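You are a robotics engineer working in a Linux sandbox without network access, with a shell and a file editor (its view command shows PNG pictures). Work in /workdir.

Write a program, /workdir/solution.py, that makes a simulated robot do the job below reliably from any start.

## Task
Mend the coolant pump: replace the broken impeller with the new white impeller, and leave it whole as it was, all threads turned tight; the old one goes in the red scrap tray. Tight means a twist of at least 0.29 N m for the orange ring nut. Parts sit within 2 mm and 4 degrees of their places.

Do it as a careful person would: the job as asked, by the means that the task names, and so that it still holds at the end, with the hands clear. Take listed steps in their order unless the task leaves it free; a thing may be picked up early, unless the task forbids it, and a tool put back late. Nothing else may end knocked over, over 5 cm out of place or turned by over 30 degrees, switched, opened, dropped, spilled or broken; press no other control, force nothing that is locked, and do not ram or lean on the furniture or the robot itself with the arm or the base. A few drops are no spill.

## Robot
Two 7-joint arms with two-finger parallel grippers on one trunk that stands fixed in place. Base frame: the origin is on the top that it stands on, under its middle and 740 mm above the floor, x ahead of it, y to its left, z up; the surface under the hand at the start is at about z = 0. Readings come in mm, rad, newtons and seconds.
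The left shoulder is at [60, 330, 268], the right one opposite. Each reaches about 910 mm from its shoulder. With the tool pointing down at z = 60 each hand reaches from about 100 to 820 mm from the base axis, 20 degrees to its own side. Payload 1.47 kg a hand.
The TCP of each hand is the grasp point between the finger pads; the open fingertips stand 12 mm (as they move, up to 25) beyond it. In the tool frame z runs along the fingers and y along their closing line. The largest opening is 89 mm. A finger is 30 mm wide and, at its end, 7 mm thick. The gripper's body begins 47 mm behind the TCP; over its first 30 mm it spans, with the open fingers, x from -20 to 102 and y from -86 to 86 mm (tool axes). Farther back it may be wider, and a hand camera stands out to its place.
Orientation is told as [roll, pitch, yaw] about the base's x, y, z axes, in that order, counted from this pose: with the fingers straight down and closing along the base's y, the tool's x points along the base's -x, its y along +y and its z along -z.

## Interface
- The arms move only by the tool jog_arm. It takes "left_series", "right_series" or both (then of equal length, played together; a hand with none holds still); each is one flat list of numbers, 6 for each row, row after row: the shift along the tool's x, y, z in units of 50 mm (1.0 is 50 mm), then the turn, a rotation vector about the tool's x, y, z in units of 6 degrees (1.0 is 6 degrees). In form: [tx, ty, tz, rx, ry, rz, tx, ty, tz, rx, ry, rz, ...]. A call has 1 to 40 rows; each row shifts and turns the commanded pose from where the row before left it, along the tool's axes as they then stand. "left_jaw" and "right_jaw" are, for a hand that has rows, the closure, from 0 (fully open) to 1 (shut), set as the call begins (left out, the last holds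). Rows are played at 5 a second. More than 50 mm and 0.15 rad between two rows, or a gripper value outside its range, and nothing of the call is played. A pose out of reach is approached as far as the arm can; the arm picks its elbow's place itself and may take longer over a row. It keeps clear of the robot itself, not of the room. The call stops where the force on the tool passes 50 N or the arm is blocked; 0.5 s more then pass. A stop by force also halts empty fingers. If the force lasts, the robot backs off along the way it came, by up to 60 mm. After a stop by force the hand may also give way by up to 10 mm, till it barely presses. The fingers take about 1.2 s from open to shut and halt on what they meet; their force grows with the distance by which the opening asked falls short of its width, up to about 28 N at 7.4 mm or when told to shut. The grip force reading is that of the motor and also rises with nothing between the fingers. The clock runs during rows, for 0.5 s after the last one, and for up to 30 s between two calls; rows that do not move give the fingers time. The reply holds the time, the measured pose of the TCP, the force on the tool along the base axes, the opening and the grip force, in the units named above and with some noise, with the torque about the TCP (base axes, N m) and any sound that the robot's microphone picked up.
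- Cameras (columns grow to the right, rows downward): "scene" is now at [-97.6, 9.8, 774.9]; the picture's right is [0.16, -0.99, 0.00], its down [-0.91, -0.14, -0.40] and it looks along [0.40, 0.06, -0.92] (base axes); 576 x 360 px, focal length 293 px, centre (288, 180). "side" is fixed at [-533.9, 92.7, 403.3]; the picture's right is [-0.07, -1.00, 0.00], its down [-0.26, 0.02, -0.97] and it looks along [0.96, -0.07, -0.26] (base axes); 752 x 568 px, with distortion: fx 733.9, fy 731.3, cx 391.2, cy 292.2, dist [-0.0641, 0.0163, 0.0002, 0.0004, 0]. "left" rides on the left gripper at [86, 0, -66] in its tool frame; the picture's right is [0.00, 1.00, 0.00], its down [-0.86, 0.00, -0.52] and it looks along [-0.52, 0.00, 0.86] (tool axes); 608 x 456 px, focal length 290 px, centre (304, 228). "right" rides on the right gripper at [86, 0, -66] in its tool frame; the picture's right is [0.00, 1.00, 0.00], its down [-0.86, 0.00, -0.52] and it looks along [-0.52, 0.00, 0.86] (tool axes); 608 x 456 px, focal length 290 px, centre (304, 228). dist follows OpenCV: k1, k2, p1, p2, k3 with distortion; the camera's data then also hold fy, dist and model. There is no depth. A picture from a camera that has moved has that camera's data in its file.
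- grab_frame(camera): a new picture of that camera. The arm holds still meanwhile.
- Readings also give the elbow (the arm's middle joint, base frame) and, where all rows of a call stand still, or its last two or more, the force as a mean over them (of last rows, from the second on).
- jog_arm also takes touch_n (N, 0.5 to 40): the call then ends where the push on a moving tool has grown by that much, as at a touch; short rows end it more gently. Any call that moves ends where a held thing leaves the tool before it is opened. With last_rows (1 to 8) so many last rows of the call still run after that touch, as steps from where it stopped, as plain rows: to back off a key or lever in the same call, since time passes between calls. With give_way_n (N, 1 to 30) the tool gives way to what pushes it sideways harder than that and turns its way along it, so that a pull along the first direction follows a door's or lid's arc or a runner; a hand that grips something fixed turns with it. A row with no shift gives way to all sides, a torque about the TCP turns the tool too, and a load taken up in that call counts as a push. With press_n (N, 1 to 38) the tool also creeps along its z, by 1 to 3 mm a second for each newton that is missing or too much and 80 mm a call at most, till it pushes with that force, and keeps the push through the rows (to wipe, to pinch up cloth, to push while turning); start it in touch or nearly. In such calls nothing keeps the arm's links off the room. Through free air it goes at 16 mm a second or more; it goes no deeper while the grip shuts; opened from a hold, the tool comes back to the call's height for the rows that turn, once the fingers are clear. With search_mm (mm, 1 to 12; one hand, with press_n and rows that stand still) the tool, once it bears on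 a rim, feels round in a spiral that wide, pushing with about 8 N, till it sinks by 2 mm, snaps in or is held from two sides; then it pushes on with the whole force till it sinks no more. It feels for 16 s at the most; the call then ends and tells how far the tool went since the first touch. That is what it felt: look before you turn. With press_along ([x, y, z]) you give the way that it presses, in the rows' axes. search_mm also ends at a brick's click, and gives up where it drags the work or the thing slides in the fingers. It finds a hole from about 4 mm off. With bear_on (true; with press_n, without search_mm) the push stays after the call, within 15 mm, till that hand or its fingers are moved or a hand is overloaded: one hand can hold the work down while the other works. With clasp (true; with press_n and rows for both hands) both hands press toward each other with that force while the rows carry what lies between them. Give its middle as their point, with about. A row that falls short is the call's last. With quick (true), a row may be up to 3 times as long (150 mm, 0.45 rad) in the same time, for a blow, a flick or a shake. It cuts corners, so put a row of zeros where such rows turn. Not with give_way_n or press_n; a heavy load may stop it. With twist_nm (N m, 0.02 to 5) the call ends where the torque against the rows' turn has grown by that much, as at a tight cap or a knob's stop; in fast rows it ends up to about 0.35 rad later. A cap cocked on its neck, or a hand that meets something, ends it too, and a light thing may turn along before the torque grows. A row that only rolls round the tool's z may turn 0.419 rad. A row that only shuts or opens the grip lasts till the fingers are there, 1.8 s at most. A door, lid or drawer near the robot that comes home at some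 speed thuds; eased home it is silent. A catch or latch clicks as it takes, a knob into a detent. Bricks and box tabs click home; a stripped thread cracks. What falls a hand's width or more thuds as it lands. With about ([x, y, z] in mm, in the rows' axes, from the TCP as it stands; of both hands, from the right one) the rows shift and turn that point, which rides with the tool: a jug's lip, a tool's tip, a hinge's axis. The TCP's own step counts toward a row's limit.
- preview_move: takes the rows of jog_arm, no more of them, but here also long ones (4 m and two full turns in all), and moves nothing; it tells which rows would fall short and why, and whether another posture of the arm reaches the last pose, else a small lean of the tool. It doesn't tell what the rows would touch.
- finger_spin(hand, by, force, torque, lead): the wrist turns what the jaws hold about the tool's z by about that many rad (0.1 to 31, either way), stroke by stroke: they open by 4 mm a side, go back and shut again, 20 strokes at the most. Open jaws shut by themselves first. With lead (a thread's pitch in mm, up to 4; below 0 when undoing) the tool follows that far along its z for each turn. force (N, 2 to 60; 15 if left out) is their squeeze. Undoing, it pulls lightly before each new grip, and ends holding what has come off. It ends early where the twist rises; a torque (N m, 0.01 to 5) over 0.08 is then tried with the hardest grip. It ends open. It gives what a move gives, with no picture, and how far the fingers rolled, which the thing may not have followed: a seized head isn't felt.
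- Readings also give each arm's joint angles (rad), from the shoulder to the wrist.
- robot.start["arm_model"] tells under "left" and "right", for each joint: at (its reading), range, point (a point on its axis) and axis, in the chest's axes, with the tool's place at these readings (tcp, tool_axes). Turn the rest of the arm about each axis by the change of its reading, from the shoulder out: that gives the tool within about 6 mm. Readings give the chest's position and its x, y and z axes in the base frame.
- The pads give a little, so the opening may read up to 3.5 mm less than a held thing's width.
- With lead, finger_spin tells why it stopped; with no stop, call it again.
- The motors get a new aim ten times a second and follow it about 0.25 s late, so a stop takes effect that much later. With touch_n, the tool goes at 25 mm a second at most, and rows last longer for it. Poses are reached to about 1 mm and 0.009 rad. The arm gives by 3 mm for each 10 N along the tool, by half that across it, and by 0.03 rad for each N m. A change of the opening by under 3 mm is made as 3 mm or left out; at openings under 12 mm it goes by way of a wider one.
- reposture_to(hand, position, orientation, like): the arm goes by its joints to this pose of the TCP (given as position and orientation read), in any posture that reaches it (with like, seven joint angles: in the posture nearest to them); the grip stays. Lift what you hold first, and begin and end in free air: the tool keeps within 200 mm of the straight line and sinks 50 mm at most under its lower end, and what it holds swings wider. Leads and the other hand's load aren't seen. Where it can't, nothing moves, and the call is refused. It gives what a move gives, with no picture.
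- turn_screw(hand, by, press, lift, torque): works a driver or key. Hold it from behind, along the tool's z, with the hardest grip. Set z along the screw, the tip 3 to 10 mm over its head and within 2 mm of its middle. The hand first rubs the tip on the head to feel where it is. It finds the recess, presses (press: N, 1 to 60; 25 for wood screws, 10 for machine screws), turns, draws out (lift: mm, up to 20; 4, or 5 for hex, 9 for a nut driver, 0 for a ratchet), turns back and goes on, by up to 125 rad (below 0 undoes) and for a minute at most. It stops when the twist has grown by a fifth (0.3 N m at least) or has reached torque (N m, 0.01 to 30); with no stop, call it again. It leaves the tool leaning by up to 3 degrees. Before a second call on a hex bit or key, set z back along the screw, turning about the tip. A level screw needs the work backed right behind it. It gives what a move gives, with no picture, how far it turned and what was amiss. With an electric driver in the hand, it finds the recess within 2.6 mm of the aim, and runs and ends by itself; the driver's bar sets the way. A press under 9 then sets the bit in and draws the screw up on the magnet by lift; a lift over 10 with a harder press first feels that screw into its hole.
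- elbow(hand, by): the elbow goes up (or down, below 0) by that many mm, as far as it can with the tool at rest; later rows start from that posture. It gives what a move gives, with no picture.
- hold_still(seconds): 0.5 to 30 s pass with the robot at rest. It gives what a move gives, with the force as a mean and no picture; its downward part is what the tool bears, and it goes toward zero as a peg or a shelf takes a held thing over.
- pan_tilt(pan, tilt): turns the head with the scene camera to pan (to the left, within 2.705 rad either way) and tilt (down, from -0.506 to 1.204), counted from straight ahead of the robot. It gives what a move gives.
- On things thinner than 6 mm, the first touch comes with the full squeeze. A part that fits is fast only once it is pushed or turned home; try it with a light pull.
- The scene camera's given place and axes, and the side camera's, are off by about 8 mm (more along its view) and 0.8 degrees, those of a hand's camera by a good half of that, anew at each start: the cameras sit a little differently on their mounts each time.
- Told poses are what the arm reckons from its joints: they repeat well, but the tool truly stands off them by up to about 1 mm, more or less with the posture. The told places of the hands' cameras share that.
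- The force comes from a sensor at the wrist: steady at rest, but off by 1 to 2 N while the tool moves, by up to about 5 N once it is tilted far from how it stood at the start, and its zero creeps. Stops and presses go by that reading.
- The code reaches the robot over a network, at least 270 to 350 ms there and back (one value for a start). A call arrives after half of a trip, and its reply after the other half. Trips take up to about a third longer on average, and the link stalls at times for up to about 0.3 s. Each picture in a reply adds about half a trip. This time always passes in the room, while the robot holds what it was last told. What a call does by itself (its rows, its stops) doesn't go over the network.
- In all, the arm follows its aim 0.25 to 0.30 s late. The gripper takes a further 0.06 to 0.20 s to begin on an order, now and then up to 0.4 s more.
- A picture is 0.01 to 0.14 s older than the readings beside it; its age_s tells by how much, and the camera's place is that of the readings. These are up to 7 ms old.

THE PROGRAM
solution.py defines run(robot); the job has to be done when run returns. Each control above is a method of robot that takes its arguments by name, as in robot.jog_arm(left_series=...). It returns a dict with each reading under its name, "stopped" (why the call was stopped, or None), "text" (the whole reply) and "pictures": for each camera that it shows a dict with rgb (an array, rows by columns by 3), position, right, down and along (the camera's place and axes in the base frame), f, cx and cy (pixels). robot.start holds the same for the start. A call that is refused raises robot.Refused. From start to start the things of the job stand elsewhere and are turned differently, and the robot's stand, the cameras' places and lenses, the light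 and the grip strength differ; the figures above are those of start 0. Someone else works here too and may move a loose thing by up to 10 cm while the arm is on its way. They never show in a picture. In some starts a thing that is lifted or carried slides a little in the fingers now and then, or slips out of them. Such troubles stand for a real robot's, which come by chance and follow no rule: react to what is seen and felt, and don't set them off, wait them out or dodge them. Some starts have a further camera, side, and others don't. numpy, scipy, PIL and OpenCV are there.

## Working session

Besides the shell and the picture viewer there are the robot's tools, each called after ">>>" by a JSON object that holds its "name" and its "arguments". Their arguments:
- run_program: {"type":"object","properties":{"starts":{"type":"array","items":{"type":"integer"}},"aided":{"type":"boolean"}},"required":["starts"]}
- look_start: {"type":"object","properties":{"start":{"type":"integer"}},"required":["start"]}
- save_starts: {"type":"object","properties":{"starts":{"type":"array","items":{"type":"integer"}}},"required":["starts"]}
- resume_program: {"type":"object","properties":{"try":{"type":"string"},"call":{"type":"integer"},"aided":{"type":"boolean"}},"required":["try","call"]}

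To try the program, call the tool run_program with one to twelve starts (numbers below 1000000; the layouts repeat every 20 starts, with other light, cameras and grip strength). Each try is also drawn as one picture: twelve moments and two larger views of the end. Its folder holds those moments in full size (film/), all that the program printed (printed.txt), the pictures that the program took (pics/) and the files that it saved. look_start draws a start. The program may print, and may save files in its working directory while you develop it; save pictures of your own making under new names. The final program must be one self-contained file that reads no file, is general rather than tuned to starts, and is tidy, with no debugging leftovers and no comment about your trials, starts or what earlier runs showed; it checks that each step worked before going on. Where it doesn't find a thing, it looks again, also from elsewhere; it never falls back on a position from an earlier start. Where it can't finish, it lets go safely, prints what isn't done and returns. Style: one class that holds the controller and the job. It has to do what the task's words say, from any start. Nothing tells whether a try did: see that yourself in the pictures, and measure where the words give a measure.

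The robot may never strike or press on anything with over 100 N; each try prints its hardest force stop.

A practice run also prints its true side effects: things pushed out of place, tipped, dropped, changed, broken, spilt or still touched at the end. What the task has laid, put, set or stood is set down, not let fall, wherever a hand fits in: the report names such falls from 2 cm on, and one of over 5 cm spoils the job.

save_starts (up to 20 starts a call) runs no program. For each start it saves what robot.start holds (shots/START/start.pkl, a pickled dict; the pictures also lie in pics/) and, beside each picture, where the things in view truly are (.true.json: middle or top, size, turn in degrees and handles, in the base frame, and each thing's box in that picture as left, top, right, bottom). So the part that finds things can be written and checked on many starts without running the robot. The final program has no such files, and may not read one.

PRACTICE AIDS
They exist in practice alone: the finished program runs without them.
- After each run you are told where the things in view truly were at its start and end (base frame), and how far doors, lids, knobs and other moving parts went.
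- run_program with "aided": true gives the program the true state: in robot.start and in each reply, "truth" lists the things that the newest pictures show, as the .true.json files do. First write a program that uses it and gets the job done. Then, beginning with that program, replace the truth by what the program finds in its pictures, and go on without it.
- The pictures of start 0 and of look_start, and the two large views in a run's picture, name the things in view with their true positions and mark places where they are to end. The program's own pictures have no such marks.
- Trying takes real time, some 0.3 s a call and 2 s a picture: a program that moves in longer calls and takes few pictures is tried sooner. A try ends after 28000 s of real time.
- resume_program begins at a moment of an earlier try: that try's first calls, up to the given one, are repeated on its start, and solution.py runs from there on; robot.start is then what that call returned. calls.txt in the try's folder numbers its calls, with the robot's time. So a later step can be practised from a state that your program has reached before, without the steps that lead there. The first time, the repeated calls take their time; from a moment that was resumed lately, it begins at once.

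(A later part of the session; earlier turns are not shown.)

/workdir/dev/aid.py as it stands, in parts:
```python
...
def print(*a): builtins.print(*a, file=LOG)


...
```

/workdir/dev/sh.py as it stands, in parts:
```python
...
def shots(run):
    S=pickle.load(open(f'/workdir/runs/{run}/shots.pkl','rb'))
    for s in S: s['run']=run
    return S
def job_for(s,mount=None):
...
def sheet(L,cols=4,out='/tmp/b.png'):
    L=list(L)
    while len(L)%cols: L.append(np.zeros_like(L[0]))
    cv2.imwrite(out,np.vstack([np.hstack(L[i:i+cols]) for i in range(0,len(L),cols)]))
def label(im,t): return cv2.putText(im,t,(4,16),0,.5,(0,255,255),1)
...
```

```bash
cd /workdir && tail -32 runs/019_start19/log.txt | grep -v STEP | cut -c1-160 | awk '!seen[$0]++' | head -16; sed -n '/^#189 /,/^#240/p' runs/019_start2/log.txt | cut -c1-200 | head -30;  sed -n '/^#323 /,/^#380/p' runs/019_start4/log.txt | cut -c1-200 | head -24; cat > /tmp/v2.py <<'E'
import sys; sys.path.insert(0,'/workdir/dev')
from sh import *
L=[]
for run,n in (('019_start0',219),('019_start1',108),('019_start8',205),('019_start8',218),('019_start15',178),('019_start16',159)):
    s=[s for s in shots(run) if s['n']>=n][0]; j,v=job_for(s); L.append(label(cv2.resize(v.rgb[:,:,::-1],(520,390)),f"{run} {s['n']}"))
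    if n==219: print(j.fixtures['leaflet'],j.fixtures['panel'])
sheet(L,3)
E
python3 /tmp/v2.py
```

```text
#195 t=385 travel left [ 176. -110.  280.] [106.   0.] cpu 0.1
#196 t=385 scan new impeller [0.55, 0.62] mid [ 79. -38.  27.] tilt 0/0 err [ 0.8 -0.2 -0.5]
#198 t=390 travel left [155. -38. 170.] [106.   0.] cpu 0.2
#199 t=390 scan new impeller [0.51, 0.63] mid [ 79. -38.  27.] tilt 0/0 err [ 0.6 -0.3 -0.3]
#199 t=390 best hand None 
#199 t=390 travel left NONE cpu 0.4
Mishap: there is no clear way to the new impeller.
#201 t=396 best hand None 
#201 t=396 travel left NONE cpu 0.4
#201 t=396 travel left NONE cpu 0.5
   #204 reposture_to t=413.8 left p=[475.5, 208.5, 870.7]
Could not bring the new impeller to the pump. Not done: the new impeller is not set in the pump; the inlet cover is not set in the pump; the ring nut is not set
cpu 64.570144933
#189 t=329 on pump True new impeller [0.29, 0.29, 0.29, 0.29] mid [227.  58. 127.] tilt 10/10 err [ 0.1 -0.7 -0. ] cpu 2.9
#189 t=329 == STEP bring the new impeller to the pump
#191 t=335 travel left [228.  61. 164.] [-76.   0.] cpu 0.1
#192 t=335 spot new impeller [0.62] mid [227.  56. 122.] tilt 0/10 err [ 0.3 -2.5 -5.2]
#195 t=340 spot new impeller [0.57] mid [227.  56. 121.] tilt 0/10 err [ 0.3 -2.9 -6.1]
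#197 t=343 closed new impeller 12.9 [ 0.76  0.   63.96] F [-0.4 -1.6  0.3]
#201 t=349 travel left [227.  56. 148.] [-77.  -0.] cpu 0.0
#204 t=352 load new impeller [0.72, 0.49] slid [-2.4 -0.1 -4.6] mid [226.  57. 171.] tilt 9/10 err [ 1.1 -1.6 -1.4]
   #209 jog_arm: the left tool went since the first touch: [-1.0, 0.4, 0.0] / stopped in row 2 (left hand): it sank and bears again, or is held from two sides; the commanded pose is now the measured o
#209 t=367 lower FAILED high 3.6 F [0.2 1.8 1.3]
#212 t=372 travel left [225.  50. 143.] [-107.    8.] cpu 0.0
#215 t=375 load new impeller [0.72, 0.71] slid [-0.2 -0.  -0.1] mid [226.  56. 167.] tilt 0/1 err [-0.3 -0.4 -1.9]
   #220 jog_arm: the left tool went since the first touch: [0.3, 2.1, -0.9] / stopped in row 2 (left hand): it sank and bears again, or is held from two sides; the commanded pose is now the measured o
#220 t=395 lower FAILED high 3.2 F [0.3 1.6 1.3]
#223 t=399 travel left [225.  50. 143.] [-107.    8.] cpu 0.0
#226 t=402 load new impeller [0.72, 0.71] slid [-0.2  0.  -0. ] mid [226.  56. 166.] tilt 0/2 err [-0.3 -1.  -1.7]
   #231 jog_arm: the left tool went since the first touch: [0.3, 1.3, -0.9] / stopped in row 2 (left hand): it sank and bears again, or is held from two sides; the commanded pose is now the measured o
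#231 t=426 lower FAILED high 3.5 F [0.2 2.4 1.8]
Mishap: the new impeller does not go down to its place.
#233 t=428 == STEP set the new impeller down
#235 t=431 travel left [272. -87.  59.] [-139.    9.] cpu 0.4
#238 t=434 load new impeller [0.71, 0.51] slid [-1.   0.3  2.1] mid [278. -82.  54.] tilt 4/3 err [2.1 0.2 2.6]
#242 t=441 lowered high 3.7 F [-0.1  1.5  0.6]
#245 t=445 spot new impeller [0.77] mid [277. -83.  27.] tilt 0/0 err [ 0.6 -0.4  0. ]
#245 t=445 == STEP bring the new impeller to the pump
#247 t=455 travel left [277. -83.  64.] [-319.    0.] cpu 0.1
#248 t=455 spot new impeller [0.82] mid [277. -84.  27.] tilt 0/0 err [ 0.6 -0.5 -0.2]
#251 t=459 spot new impeller [0.82] mid [277. -83.  27.] tilt 0/0 err [ 0.6 -0.3 -0.2]
#253 t=463 closed new impeller 12.9 [ 0.53  0.   63.75] F [0.  1.4 0.4]
   #255 jog_arm: stopped in row 3 (left hand): the held thing left the tool; the commanded pose is now the measured one
#323 t=564 on pump True ring nut [0.71, 0.71, 0.71, 0.71] mid [156. -14. 126.] tilt 1/0 err [ 0.  -0.5  0.2] cpu 8.6
#323 t=564 == STEP bring the ring nut to the pump
#325 t=579 travel left [156. -14. 143.] [-187.    0.] cpu 0.2
#326 t=579 spot ring nut [0.88] mid [156. -15. 126.] tilt 0/0 err [-0.2 -0.5  0. ]
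#329 t=584 spot ring nut [0.83] mid [156. -15. 126.] tilt 0/0 err [ 0.2 -0.5  0. ]
#331 t=588 closed ring nut 57.7 [ 0.24  0.   26.37] F [-0.1  0.   1.5]
Mishap: the ring nut is stuck.
#335 t=593 == STEP bring the ring nut to the pump
#337 t=597 travel left [156. -14. 142.] [173.   0.] cpu 0.2
#338 t=597 spot ring nut [0.89] mid [156. -14. 126.] tilt 0/0 err [ 0.  -0.4 -0.2]
#341 t=601 spot ring nut [0.84] mid [156. -14. 126.] tilt 0/0 err [ 0.1 -0.4 -0.2]
#343 t=605 closed ring nut 57.7 [-0.21  0.   25.91] F [-0.8  3.2  2.1]
Mishap: the ring nut is stuck.
#347 t=611 == STEP bring the ring nut to the pump
#349 t=614 travel left [156. -14. 142.] [173.   0.] cpu 0.2
#350 t=614 spot ring nut [0.87] mid [156. -14. 126.] tilt 0/0 err [-0.1 -0.5 -0.1]
#353 t=618 spot ring nut [0.84] mid [156. -15. 126.] tilt 0/0 err [ 0.  -0.6 -0.1]
#355 t=623 closed ring nut 57.7 [-0.12  0.   25.52] F [-0.2 -0.2  1.1]
Mishap: the ring nut is stuck.
#359 t=628 == STEP bring the ring nut to the pump
#361 t=632 travel left [156. -14. 142.] [173.   0.] cpu 0.2
#362 t=632 spot ring nut [0.88] mid [156. -15. 126.] tilt 0/0 err [ 0.1 -0.6  0. ]
#365 t=636 spot ring nut [0.84] mid [156. -15. 126.] tilt 0/0 err [ 0.2 -0.6 -0. ]
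#367 t=639 closed ring nut 57.7 [ 0.27  0.   25.71] F [-0.1  0.   0.8]
[array([595.  ,  55.01,  -0.88, 105.5 , 218.  ,   0.  ,  45.  ]), array([603.88,  44.19,  -0.88,  91.5 , 218.  ,   0.  ,  90.  ]), array([612.77,  33.37,  -0.88,  77.5 , 218.  ,   0.  , 135.  ]), array([621.66,  22.56,  -0.88,  63.5 , 218.  ,   0.  , 180.  ]), array([630.54,  11.74,  -0.88,  49.5 , 218.  ,   0.  , 225.  ]), array([639.43,   0.92,  -0.88,  35.5 , 218.  ,   0.  , 270.  ])] [array([ 744.94, -763.35,    0.77, 2000.  ,  500.  ,    0.  , 2000.  ])]
```

View /tmp/b.png

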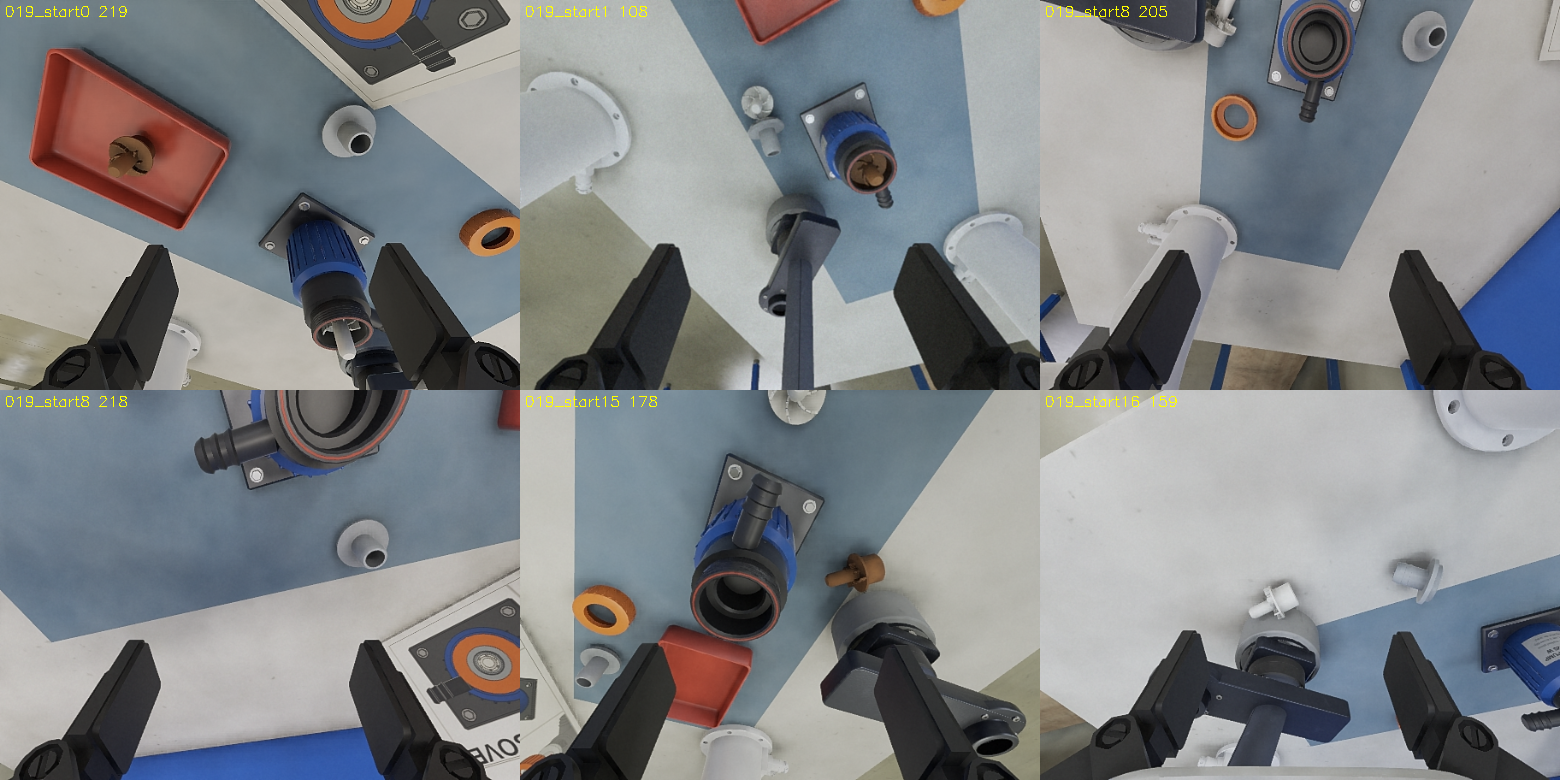

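```bash
cd /workdir; ls dev; wc -l dev/main.py; sed -n 1,420p dev/main.py
```

```text
aid.py
e1.py
e2.py
e3.py
e4.py
e5.py
e6.py
e7.py
e8.py
e9.py
ed.py
fit0.py
fit1.py
lab1.py
lib.py
main.py
main_v1.py
main_v2a.py
main_v2b.py
main_v2c.py
mk.sh
model0.py
mont.py
pp.sh
rep.sh
sh.py
t_col.py
t_colour.py
t_fake.py
t_fit.py
t_ins.py
t_load.py
t_pump.py
t_scan.py
t_scan2.py
t_scene.py
t_tray.py
1504 dev/main.py
"""Mend the coolant pump: open it, swap the broken impeller for the new one, close it tight.

Lengths are in mm and angles in rad. A tool pose is (x, y, z, yaw, lean): the fingers point
down, leaning about their closing line. All parts are round, so a part's pose is the middle
of its foot and its axis.
"""
import itertools
from collections import Counter
from types import SimpleNamespace

import cv2
import numpy as np
from scipy.spatial.transform import Rotation, Slerp

UP = np.array([0.0, 0.0, 1.0])
HANDS = ("left", "right")
FULL_OPENING = 89.0
ROUGH_OPENING = 70.0
CAMERA_PLACE = np.array([86.35, 0.0, -66.25])
CAMERA_AXES = np.array([[0.0, -0.856, -0.517], [1.0, 0.0, 0.0], [0.0, -0.517, 0.856]])
UPRIGHT = np.array([1.3, -0.3, -0.75, 0.95, 0.0, 1.1, 0.0])
CRUISE = 135.0
LEANS = (0.0, -0.27, 0.27, -0.5, 0.5)
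PITCH = 2.0
LOOSE = 6.0
TIGHT = 0.36
TRAY_FLOOR = 4.0

# Round shapes, in (radius, height) over the foot.
#   body: the section that hides things; rims: circles that show as edges;
#   sides: cones, from one circle to another, whose flanks show as edges; belly: the widest place;
#   seat: height of the foot in the pump; gate: how far above that the part may catch on a rim;
#   shank: the stretch that the pads take; tips: how low the fingers may go on the upright part;
#   rests: the tilts at which it comes to rest; sway: from how far off it falls back to one of them;
#   faint: the least agreement with a picture's edges that counts as seeing it.
NUT = dict(
    body=[(26.4, 0.3), (28.8, 0.3), (28.8, 16.5), (27, 17.6), (17.1, 17.6), (17.1, 13.3), (26.4, 13.3)],
    rims=[(26, 0), (29.2, 0), (29, 16.8), (16.87, 17.9), (16.87, 12.9)], sides=[(29.25, 2, 29.25, 16)],
    radius=29, height=18, belly=9, width=57.5, opening=78, seat=111, gate=7, shank=(1, 16), tips=4,
    rests=(0, np.pi / 2, np.pi), sway=0.12, faint=0.52)
COVER = dict(
    body=[(0, 0.3), (19.3, 0.3), (19.3, 6.1), (24.1, 6.1), (24.1, 9.5), (10.8, 9.5), (10.8, 26),
          (11.6, 33), (9.6, 40.6), (0, 40.6)],
    rims=[(8, 0), (19.6, 0), (24.4, 5.8), (24.4, 9.8), (11.1, 9.8), (9.85, 40.9), (8.03, 40.9)],
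    sides=[(11.1, 12, 11.1, 24), (12, 33, 9.85, 40.5)],
    radius=24.5, height=41, belly=8, width=22.5, opening=60, seat=114, gate=7, shank=(12, 35), tips=14,
    rests=(0, 1.99), sway=0.6, faint=0.46)
IMPELLER = dict(
    body=[(0, 0.3), (13.5, 0.3), (14, 1.2), (14, 19), (19, 20.3), (19, 21.7), (6.3, 21.7), (6.3, 50),
          (4.2, 52.5), (0, 52.5)],
    rims=[(13.8, 0), (19.35, 22), (4.5, 52.8)], sides=[(14.4, 2, 14.4, 17), (6.57, 31, 6.57, 50)],
    radius=19, height=53, belly=21, width=12.9, opening=50, seat=84, gate=18, shank=(31, 50), tips=38,
    rests=(0, 1.31, 2.11), sway=0.26, faint=0.3)
HOUSING = dict(
    body=[(0, 0), (33, 0), (33, 72), (28, 72), (28, 105), (25, 105), (25, 118), (20.5, 118), (20.5, 101),
          (15, 101), (15, 84), (0, 84)],
    rims=[(20.2, 118.3), (21.9, 119.9), (24.15, 119.9)], sides=[], height=120)


class PumpRepair:
    def __init__(self, robot):
        self.robot = robot
        self.state = robot.start
        self.model = robot.start["arm_model"]
        self.chest = np.array(robot.start["chest position"])
        self.hand = self.turner = self.held = None
        self.shut = self.rough = self.tight = False
        self.mount = {}
        self.pump_seen = {}
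        self.parked = {}
        self.fixtures = {}
        self.pump = self.tray = self.mat = None
        self.nut = SimpleNamespace(name="ring nut", **NUT)
        self.cover = SimpleNamespace(name="inlet cover", **COVER)
        self.old = SimpleNamespace(name="broken impeller", **IMPELLER)
        self.new = SimpleNamespace(name="new impeller", **IMPELLER)
        self.parts = (self.nut, self.cover, self.old, self.new)
        self.housing = SimpleNamespace(name="housing", **HOUSING)
        for shape in (*self.parts, self.housing):
            shape.foot, shape.axis, shape.last, shape.place = None, UP, None, "pump"
            shape.section = np.zeros((600, 200), np.uint8)
            cv2.fillPoly(shape.section, [np.int32(np.array(shape.body) * 4 + (0, 40.5))], 1)
        self.new.place = "bench"

    # ------------------------------------------------------------------ readings and geometry

    def read(self, name, hand=None):
        return np.array(self.state[f"{hand or self.hand}_{name}"], float)

    def tool(self, hand=None):
        """Measured position and axes of a tool."""
        turn = Rotation.from_euler("xyz", self.read("orientation", hand)).as_matrix()
        return self.read("position", hand), turn * (-1, 1, -1)

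    def pose(self):
        position, axes = self.tool()
        return np.r_[position, np.arctan2(-axes[0, 1], axes[1, 1]), np.arctan2(axes[2, 0], -axes[2, 2])]

    @staticmethod
    def axes_of(poses):
        yaw, lean = poses[..., 3], poses[..., 4]
        cy, sy, c, s = np.cos(yaw), np.sin(yaw), np.cos(lean), np.sin(lean)
        rows = [[-c * cy, -sy, -s * cy], [-c * sy, cy, -s * sy], [s, 0 * s, -c]]
        return np.moveaxis(np.array(rows), (0, 1), (-2, -1))

    @staticmethod
    def unit(vectors):
        return vectors / np.maximum(np.linalg.norm(vectors, axis=-1, keepdims=True), 1e-9)

    @staticmethod
    def finger_length(opening):
        """How far the fingertips stand beyond the TCP."""
        return np.interp(opening, [0, 30, 58, 75, 89], [25, 24.5, 21, 17.5, 12.5])

    @staticmethod
    def tilted(tilts, count):
        """Axes at some tilts from the upright, with count headings for each."""
        return [np.array([np.sin(tilt) * np.cos(heading), np.sin(tilt) * np.sin(heading), np.cos(tilt)])
                for tilt in tilts for heading in np.arange(count if np.sin(tilt) > 0.01 else 1) * 2 * np.pi / count]

    @staticmethod
    def resting(part, spot, axis):
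        """The foot of a part that has its middle over spot and its lowest point as high as spot."""
        low = min(height * axis[2] - radius * np.hypot(*axis[:2]) for radius, height in part.rims)
        return spot - np.r_[axis[:2] * part.height / 2, low]

    def fallen(self, part, axis):
        """The axis at which a part comes to rest when it is let go."""
        tilt = min(part.rests, key=lambda rest: abs(rest - np.arccos(np.clip(axis[2], -1, 1))))
        return np.r_[np.sin(tilt) * self.unit(axis[:2]), np.cos(tilt)]

    def ground(self, part, foot, axis):
        """The spot under the middle of a part, as high as its lowest point."""
        return foot - self.resting(part, np.zeros(3), axis)

    def load(self):
        """Foot and axis of the held part."""
        tcp, axes = self.tool()
        return tcp + axes @ self.held.in_hand[0], axes @ self.held.in_hand[1]

    def at_pump(self, spot):
        return np.linalg.norm((spot - self.pump)[:2]) < 30

    def seated(self, part, height):
        """Whether a part stands upright on the pump's axis with its foot at a height."""
        return np.linalg.norm(part.foot - self.pump - height * UP) < 2.2 and part.axis[2] > np.cos(0.06)

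    def in_tray(self, spot):
        x, y = (spot - self.tray)[:2]
        c, s = np.cos(self.tray_angle), np.sin(self.tray_angle)
        return abs(c * x + s * y) < 70 and abs(c * y - s * x) < 50

    # ------------------------------------------------------------------ arm model and clearance

    def chain(self, hand, joints):
        """Tool positions, tool axes, joint points and joint axes for many postures at once."""
        model = self.model[hand]
        turn, shift = np.tile(np.eye(3), (len(joints), 1, 1)), np.tile(self.chest, (len(joints), 1))
        points, axes = [], []
        for point, axis, angle in zip(np.array(model["point"]), self.unit(np.array(model["axis"])),
                                      (joints - model["at"]).T):
            points.append(turn @ point + shift)
            axes.append(turn @ axis)
            turn = turn @ Rotation.from_rotvec(np.outer(angle, axis)).as_matrix()
            shift = points[-1] - turn @ point
        return (turn @ np.array(model["tcp"]) + shift, turn @ np.array(model["tool_axes"]).T,
                np.stack(points, 1), np.stack(axes, 1))

    def follow(self, hand, joints, positions, axes):
        """Postures along many tool paths, moving the joints as little as possible like the arm does."""
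        joints = np.tile(joints, (len(positions), 1))
        postures = []
        for goal, goal_axes in zip(positions.swapaxes(0, 1), axes.swapaxes(0, 1)):
            for _ in range(2):
                tcp, turn, points, hinges = self.chain(hand, joints)
                jacobian = np.concatenate([np.cross(hinges, tcp[:, None] - points) / 1000, hinges], 2)
                twist = 0.5 * np.cross(turn, goal_axes, axis=1).sum(2)
                miss = np.concatenate([(goal - tcp) / 1000, twist], 1)[..., None]
                normal = jacobian.swapaxes(1, 2) @ jacobian + 1e-5 * np.eye(6)
                joints = joints + np.clip(jacobian @ np.linalg.solve(normal, miss), -0.6, 0.6)[..., 0]
            postures.append(joints)
        return np.stack(postures, 1)

    def hand_balls(self, opening, load):
        """Balls (x, y, z, radius) in the tool frame: those of the fingers and load, and the rest."""
        tip, half = self.finger_length(opening), opening / 2
        front = [(x, side * (half + 4), tip - 7, 8) for x in (-8, 8) for side in (-1, 1)]
        if load:
            foot, axis = load.in_hand
            across = np.cross(axis, (0, 1, 0))
            for ahead, aside in ((1, 0), (-1, 0), (0, 1), (0, -1)):
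                spoke = ahead * across + (0, aside, 0)
                front.append((*(foot + 9 * axis + (load.radius - 8) * spoke), 9))
        front += [(0, side * (half + 12), tip - 38, 17) for side in (-1, 1)]
        rest = [(0, side * (half / 2 + 42), -62, 22) for side in (-1, 1)]
        rest += [(86, 0, -66, 22), (58, 0, -98, 15), (-42, 0, -100, 22), (0, 0, -95, 48),
                 (0, 0, -145, 46), (0, 0, -195, 50), (0, 0, -245, 56)]
        return np.array(front), np.array(rest)

    def link_balls(self, hand, points, hinges):
        """Balls round an arm's links, from the shoulder to the wrist."""
        inward = -1 if hand == "left" else 1
        shoulder, upper, elbow, wrist = (points[:, i] for i in (1, 2, 3, 4))
        forearm = self.unit(hinges[:, 4] * np.sum(hinges[:, 4] * (elbow - wrist), 1, keepdims=True))
        balls = [(shoulder + inward * 65 * hinges[:, 1], 62), (0.4 * upper + 0.6 * shoulder, 68),
                 (0.8 * upper + 0.2 * shoulder, 60), (elbow, 65), (elbow - inward * 55 * hinges[:, 3], 62),
                 (wrist + 240 * forearm, 55), (wrist + 160 * forearm, 52), (wrist + 80 * forearm, 55),
                 (wrist, 72)]
        return np.stack([np.c_[centre, np.full(len(centre), radius)] for centre, radius in balls], 1)

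    @staticmethod
    def carry_balls(balls, positions, axes):
        centres = positions[:, None] + balls[:, :3] @ axes.swapaxes(1, 2)
        return np.concatenate([centres, np.broadcast_to(balls[:, 3:], (*centres.shape[:2], 1))], 2)

    @staticmethod
    def block(centre, top, radius=0.0, half=(0.0, 0.0), angle=0.0):
        """An upright block with rounded corners that stands on the bench."""
        return np.array([centre[0], centre[1], angle, half[0], half[1], radius, top])

    @staticmethod
    def gap_to_blocks(balls, blocks):
        gap = np.full(balls.shape[:-1], np.inf)
        for x, y, angle, length, depth, radius, top in blocks:
            dx, dy, c, s = balls[..., 0] - x, balls[..., 1] - y, np.cos(angle), np.sin(angle)
            aside = np.hypot(np.maximum(np.abs(c * dx + s * dy) - length, 0),
                             np.maximum(np.abs(c * dy - s * dx) - depth, 0)) - radius
            above = balls[..., 2] - top
            outside = np.hypot(np.maximum(aside, 0), np.maximum(above, 0))
            gap = np.minimum(gap, outside + np.minimum(np.maximum(aside, above), 0))
        return (gap - balls[..., 3]).min(-1)

    @staticmethod
    def gap_between(balls, others):
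        gap = np.full(len(balls), np.inf)
        for other in np.moveaxis(others, -2, 0):
            apart = balls[..., :3] - other[..., None, :3]
            distance = np.sqrt(np.einsum("...i,...i", apart, apart))
            gap = np.minimum(gap, (distance - balls[..., 3] - other[..., None, 3]).min(-1))
        return gap

    def room_blocks(self, spared=()):
        """What stands on the bench, but for the things named in spared."""
        blocks = [block for name, group in self.fixtures.items() if name not in spared for block in group]
        for part in self.parts:
            if part.foot is not None and part.name not in spared:
                middle = part.foot + part.axis * part.height / 2
                slant = np.hypot(*part.axis[:2])
                top = middle[2] + part.height / 2 * abs(part.axis[2]) + part.radius * slant
                blocks.append(self.block(middle, top, part.radius + 0.15 * part.height * slant))
        return blocks

    def spared(self, spot, part=None):
        """Names of the things that the fingers may come near when they work at a spot."""
        names = ["bench", part.name] if part else ["bench"]
        if self.at_pump(spot):
            names += ["pump"] + [p.name for p in self.parts if p.foot is not None and self.at_pump(p.foot)]
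        return names

    def robot_blocks(self):
        """The foot of the head's mast and the two columns that carry the arms."""
        blocks = [self.block((0, 0), 85, 50), self.block((-8, 0), 112, 28, (55, 0))]
        for hand in HANDS:
            base = self.model[hand]["point"][0]
            blocks += [self.block(base, 12, 66), self.block(base, 320, 50)]
        return blocks

    def clearance(self, hand, postures, opening, spared=()):
        """Least gaps to the room and to the robot itself for each posture."""
        tcp, axes, points, hinges = self.chain(hand, postures)
        front, rest = (self.carry_balls(b, tcp, axes) for b in self.hand_balls(opening, self.held))
        links = self.link_balls(hand, points, hinges)
        bench = [self.block((0, 0), 0, 5000)]
        loose = [name for name in spared if name not in self.fixtures]
        room = np.minimum(self.gap_to_blocks(np.concatenate([rest, links], 1), self.room_blocks(loose) + bench),
                          2 * self.gap_to_blocks(front, self.room_blocks(spared) + ([] if spared else bench)))

        other = HANDS[hand == "left"]
        far = self.link_balls(other, *self.chain(other, self.parked[other][None])[2:])[0]
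        mast = [(-0.17 * (z - 110), 0, z, 28) for z in range(130, 760, 55)]
        moving = np.concatenate([front, rest, links[:, 3:]], 1)
        own = np.minimum(self.gap_to_blocks(moving, self.robot_blocks()),
                         self.gap_between(moving, np.vstack([far, mast])))
        near_body = np.concatenate([rest, links[:, -1:]], 1)
        return room, np.minimum(own, self.gap_between(near_body, links[:, :3]))

    def strain(self, hand, joints, paths, opening, spared=(), free=0):
        """Cost of each step of many paths; infinite where the arm cannot or must not go.

        The first `free` steps travel through open air, the rest close in on the spared things.
        """
        postures = self.follow(hand, joints, paths[..., :3], self.axes_of(paths))
        low, high = np.array(self.model[hand]["range"]).T
        slack = np.minimum(postures - low, high - postures).min(2)
        tcp = self.chain(hand, postures.reshape(-1, 7))[0].reshape(*paths.shape[:2], 3)
        least = min(0.15, np.minimum(joints - low, high - joints).min() - 0.04)
        reached = (slack > least) & (np.linalg.norm(tcp - paths[..., :3], axis=2) < 4) & (postures[..., 3] > 0.6)
        reached = np.logical_and.accumulate(reached, 1)
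        cost = np.full(reached.shape, np.inf)
        travelling = np.arange(paths.shape[1]) < free
        room_now, own_now = self.clearance(hand, joints[None], opening, () if free else spared)
        for steps, names in ((reached & travelling, ()), (reached & ~travelling, spared)):
            if steps.any():
                room, own = self.clearance(hand, postures[steps], opening, names)
                tight = np.maximum(1 - room / 40, 0) ** 2 * 6 + np.maximum(1 - own / 60, 0) ** 2 * 6
                clear = (room > np.clip(room_now[0] - 1, 0, 4)) & (own > min(8, own_now[0] - 1))
                cost[steps] = np.where(clear, tight, np.inf)
        return cost + np.maximum(1 - slack / 0.45, 0) * 2

    def routes(self, hand, joints, start, goals, rise, opening, spared, extra=0.0):
        """Ways from start over to each goal and down onto it, cheapest first, as (cost, path)."""
        share = np.linspace(0, 1, 13)[1:, None]
        paths, effort = [], []
        for (goal, toll), bow, lift in itertools.product(
                zip(goals, np.broadcast_to(extra, len(goals))), (0, -90, 90), (None, 0, 70)):
            away = goal[:2] - start[:2]
            if (bow or lift is None) and np.linalg.norm(away) < 50 or (bow and lift is None):
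                continue
            over = goal + (0, 0, rise, 0, 0)
            first, last = start.copy(), goal.copy()
            first[2], last[2] = max(start[2], CRUISE), max(over[2], CRUISE)
            if lift is not None:
                first[2] = last[2] = max(first[2], last[2]) + lift
            level = first + share * (last - first)
            level[:, :2] += bow * np.sin(np.pi * share) * self.unit(away[::-1] * (1, -1))
            level[:, 2] = np.interp(share[:, 0], (0.45, 1) if first[2] > last[2] else (0, 0.55), (first[2], last[2]))
            paths.append(np.vstack([first, level, np.linspace(last, over, 4)[1:], (over + goal) / 2, goal]))
            effort.append(abs(bow) / 150 + (level[:, 2].mean() - over[2]) / 120 + 0.12 * abs(goal[3] - start[3])
                          + 3 * abs(goal[4]) + toll)
        if not paths:
            return []
        paths = np.array(paths)
        cost = self.strain(hand, joints, paths, opening, spared, free=13)
        cost = cost.max(1) + cost[:, -1] + effort
        return [(cost[i], paths[i]) for i in np.argsort(cost) if np.isfinite(cost[i])]

    # ------------------------------------------------------------------ moving

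    def rows_through(self, hand, positions, axes):
        here, here_axes = self.tool(hand)
        positions, axes = np.vstack([here, positions]), np.concatenate([[here_axes], axes])
        shifts = np.einsum("nij,ni->nj", axes[:-1], np.diff(positions, axis=0))
        turns = Rotation.from_matrix(axes[:-1].swapaxes(1, 2) @ axes[1:]).as_rotvec()
        return np.c_[shifts / 50, np.degrees(turns) / 6]

    @staticmethod
    def paced(positions, axes, step):
        """Poses at row spacing along a path, easing in and out."""
        turns = Rotation.from_matrix(axes)
        lengths = np.maximum(np.linalg.norm(np.diff(positions, axis=0), axis=1) / step,
                             (turns[:-1].inv() * turns[1:]).magnitude() / 0.14)
        marks = np.r_[0, np.cumsum(lengths + 1e-6)]
        count = int(np.ceil(marks[-1])) + 2 if marks[-1] > 0.3 else 1
        speed = np.minimum(np.minimum(np.arange(count), np.arange(count)[::-1]) + 1, 3)
        at = np.minimum(np.cumsum(speed) / speed.sum() * marks[-1], marks[-1])
        return np.transpose([np.interp(at, marks, p) for p in positions.T]), Slerp(marks, turns)(at).as_matrix()

    def play(self, rows, opening=None, **guard):
        """Play rows on the working hand. True if the guard, a touch, twist or search, ended them."""
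        for first in range(0, len(rows), 40):
            order = {f"{self.hand}_series": np.ravel(rows[first:first + 40]).tolist(), **guard}
            if opening is not None:
                order[f"{self.hand}_jaw"], self.shut = float(1 - opening / FULL_OPENING), opening == 0
            self.state = self.robot.jog_arm(**order)
            stopped = self.state["stopped"] or ""
            part = self.held
            if part and ("left the tool" in stopped or self.read("grip_width") < (8 if self.rough else part.width - 6)):
                part.last, part.place, self.held = self.load()[0], "astray", None
                raise RuntimeError(f"the {part.name} slipped out of the fingers")
            if stopped and guard and ("asked" in stopped or "search_mm" in guard):
                return True
            if stopped or "out of reach" in self.state["text"]:
                raise RuntimeError(f"the arm was held up: {stopped or 'out of reach'}")
        return False

    def move(self, *legs, step=40, opening=None, touch=None):
        """Go through legs, each a pose or a path, slowing down between them."""
        here, positions, axes = self.pose(), [], []
        for leg in legs:
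            path = np.vstack([here, leg])
            if np.abs(np.diff(path, axis=0)).sum() > 1e-3:
                points, turns = self.paced(path[:, :3], self.axes_of(path), step)
                positions.extend(points)
                axes.extend(turns)
            here = path[-1]
        if not positions:
            return False
        rows = self.rows_through(self.hand, positions, axes)
        return self.play(rows, opening, **({"touch_n": touch} if touch else {}))

    def lifted(self, height):
        return self.pose() + (0, 0, height, 0, 0)

    def grip(self, opening):
        self.play(np.zeros((1, 6)), opening)

    def allowed(self, path):
        """Whether the robot itself finds a path within reach and clear of its own body."""
        rows = self.rows_through(self.hand, path[:, :3], self.axes_of(path))
        reply = self.robot.preview_move(**{f"{self.hand}_series": rows.ravel().tolist()})
        return "fall short" not in reply["text"]

    def rise_to(self, height):
        """Go straight up to a height, or as near to it as the arm can."""
        for share in (1, 0.6, 0.3):
            goal = self.lifted(share * (height - self.pose()[2]))
            if height > self.pose()[2] and self.allowed(goal[None]):
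                self.move(goal, step=25)
                return

    def raise_elbow(self):
        """Bring the elbow back up when it has drifted far to one side."""
        _, _, points, _ = self.chain(self.hand, self.read("joint angles")[None])
        shoulder, elbow, wrist = points[0, [1, 3, 4]]
        line = self.unit(wrist - shoulder)
        spoke = elbow - shoulder - line * (line @ (elbow - shoulder))
        gain = np.linalg.norm(spoke) * np.hypot(*line[:2]) - spoke[2]
        if gain > 45 and abs(self.read("joint angles")[6]) < 2.1:
            self.state = self.robot.elbow(hand=self.hand, by=float(gain - 5))
```

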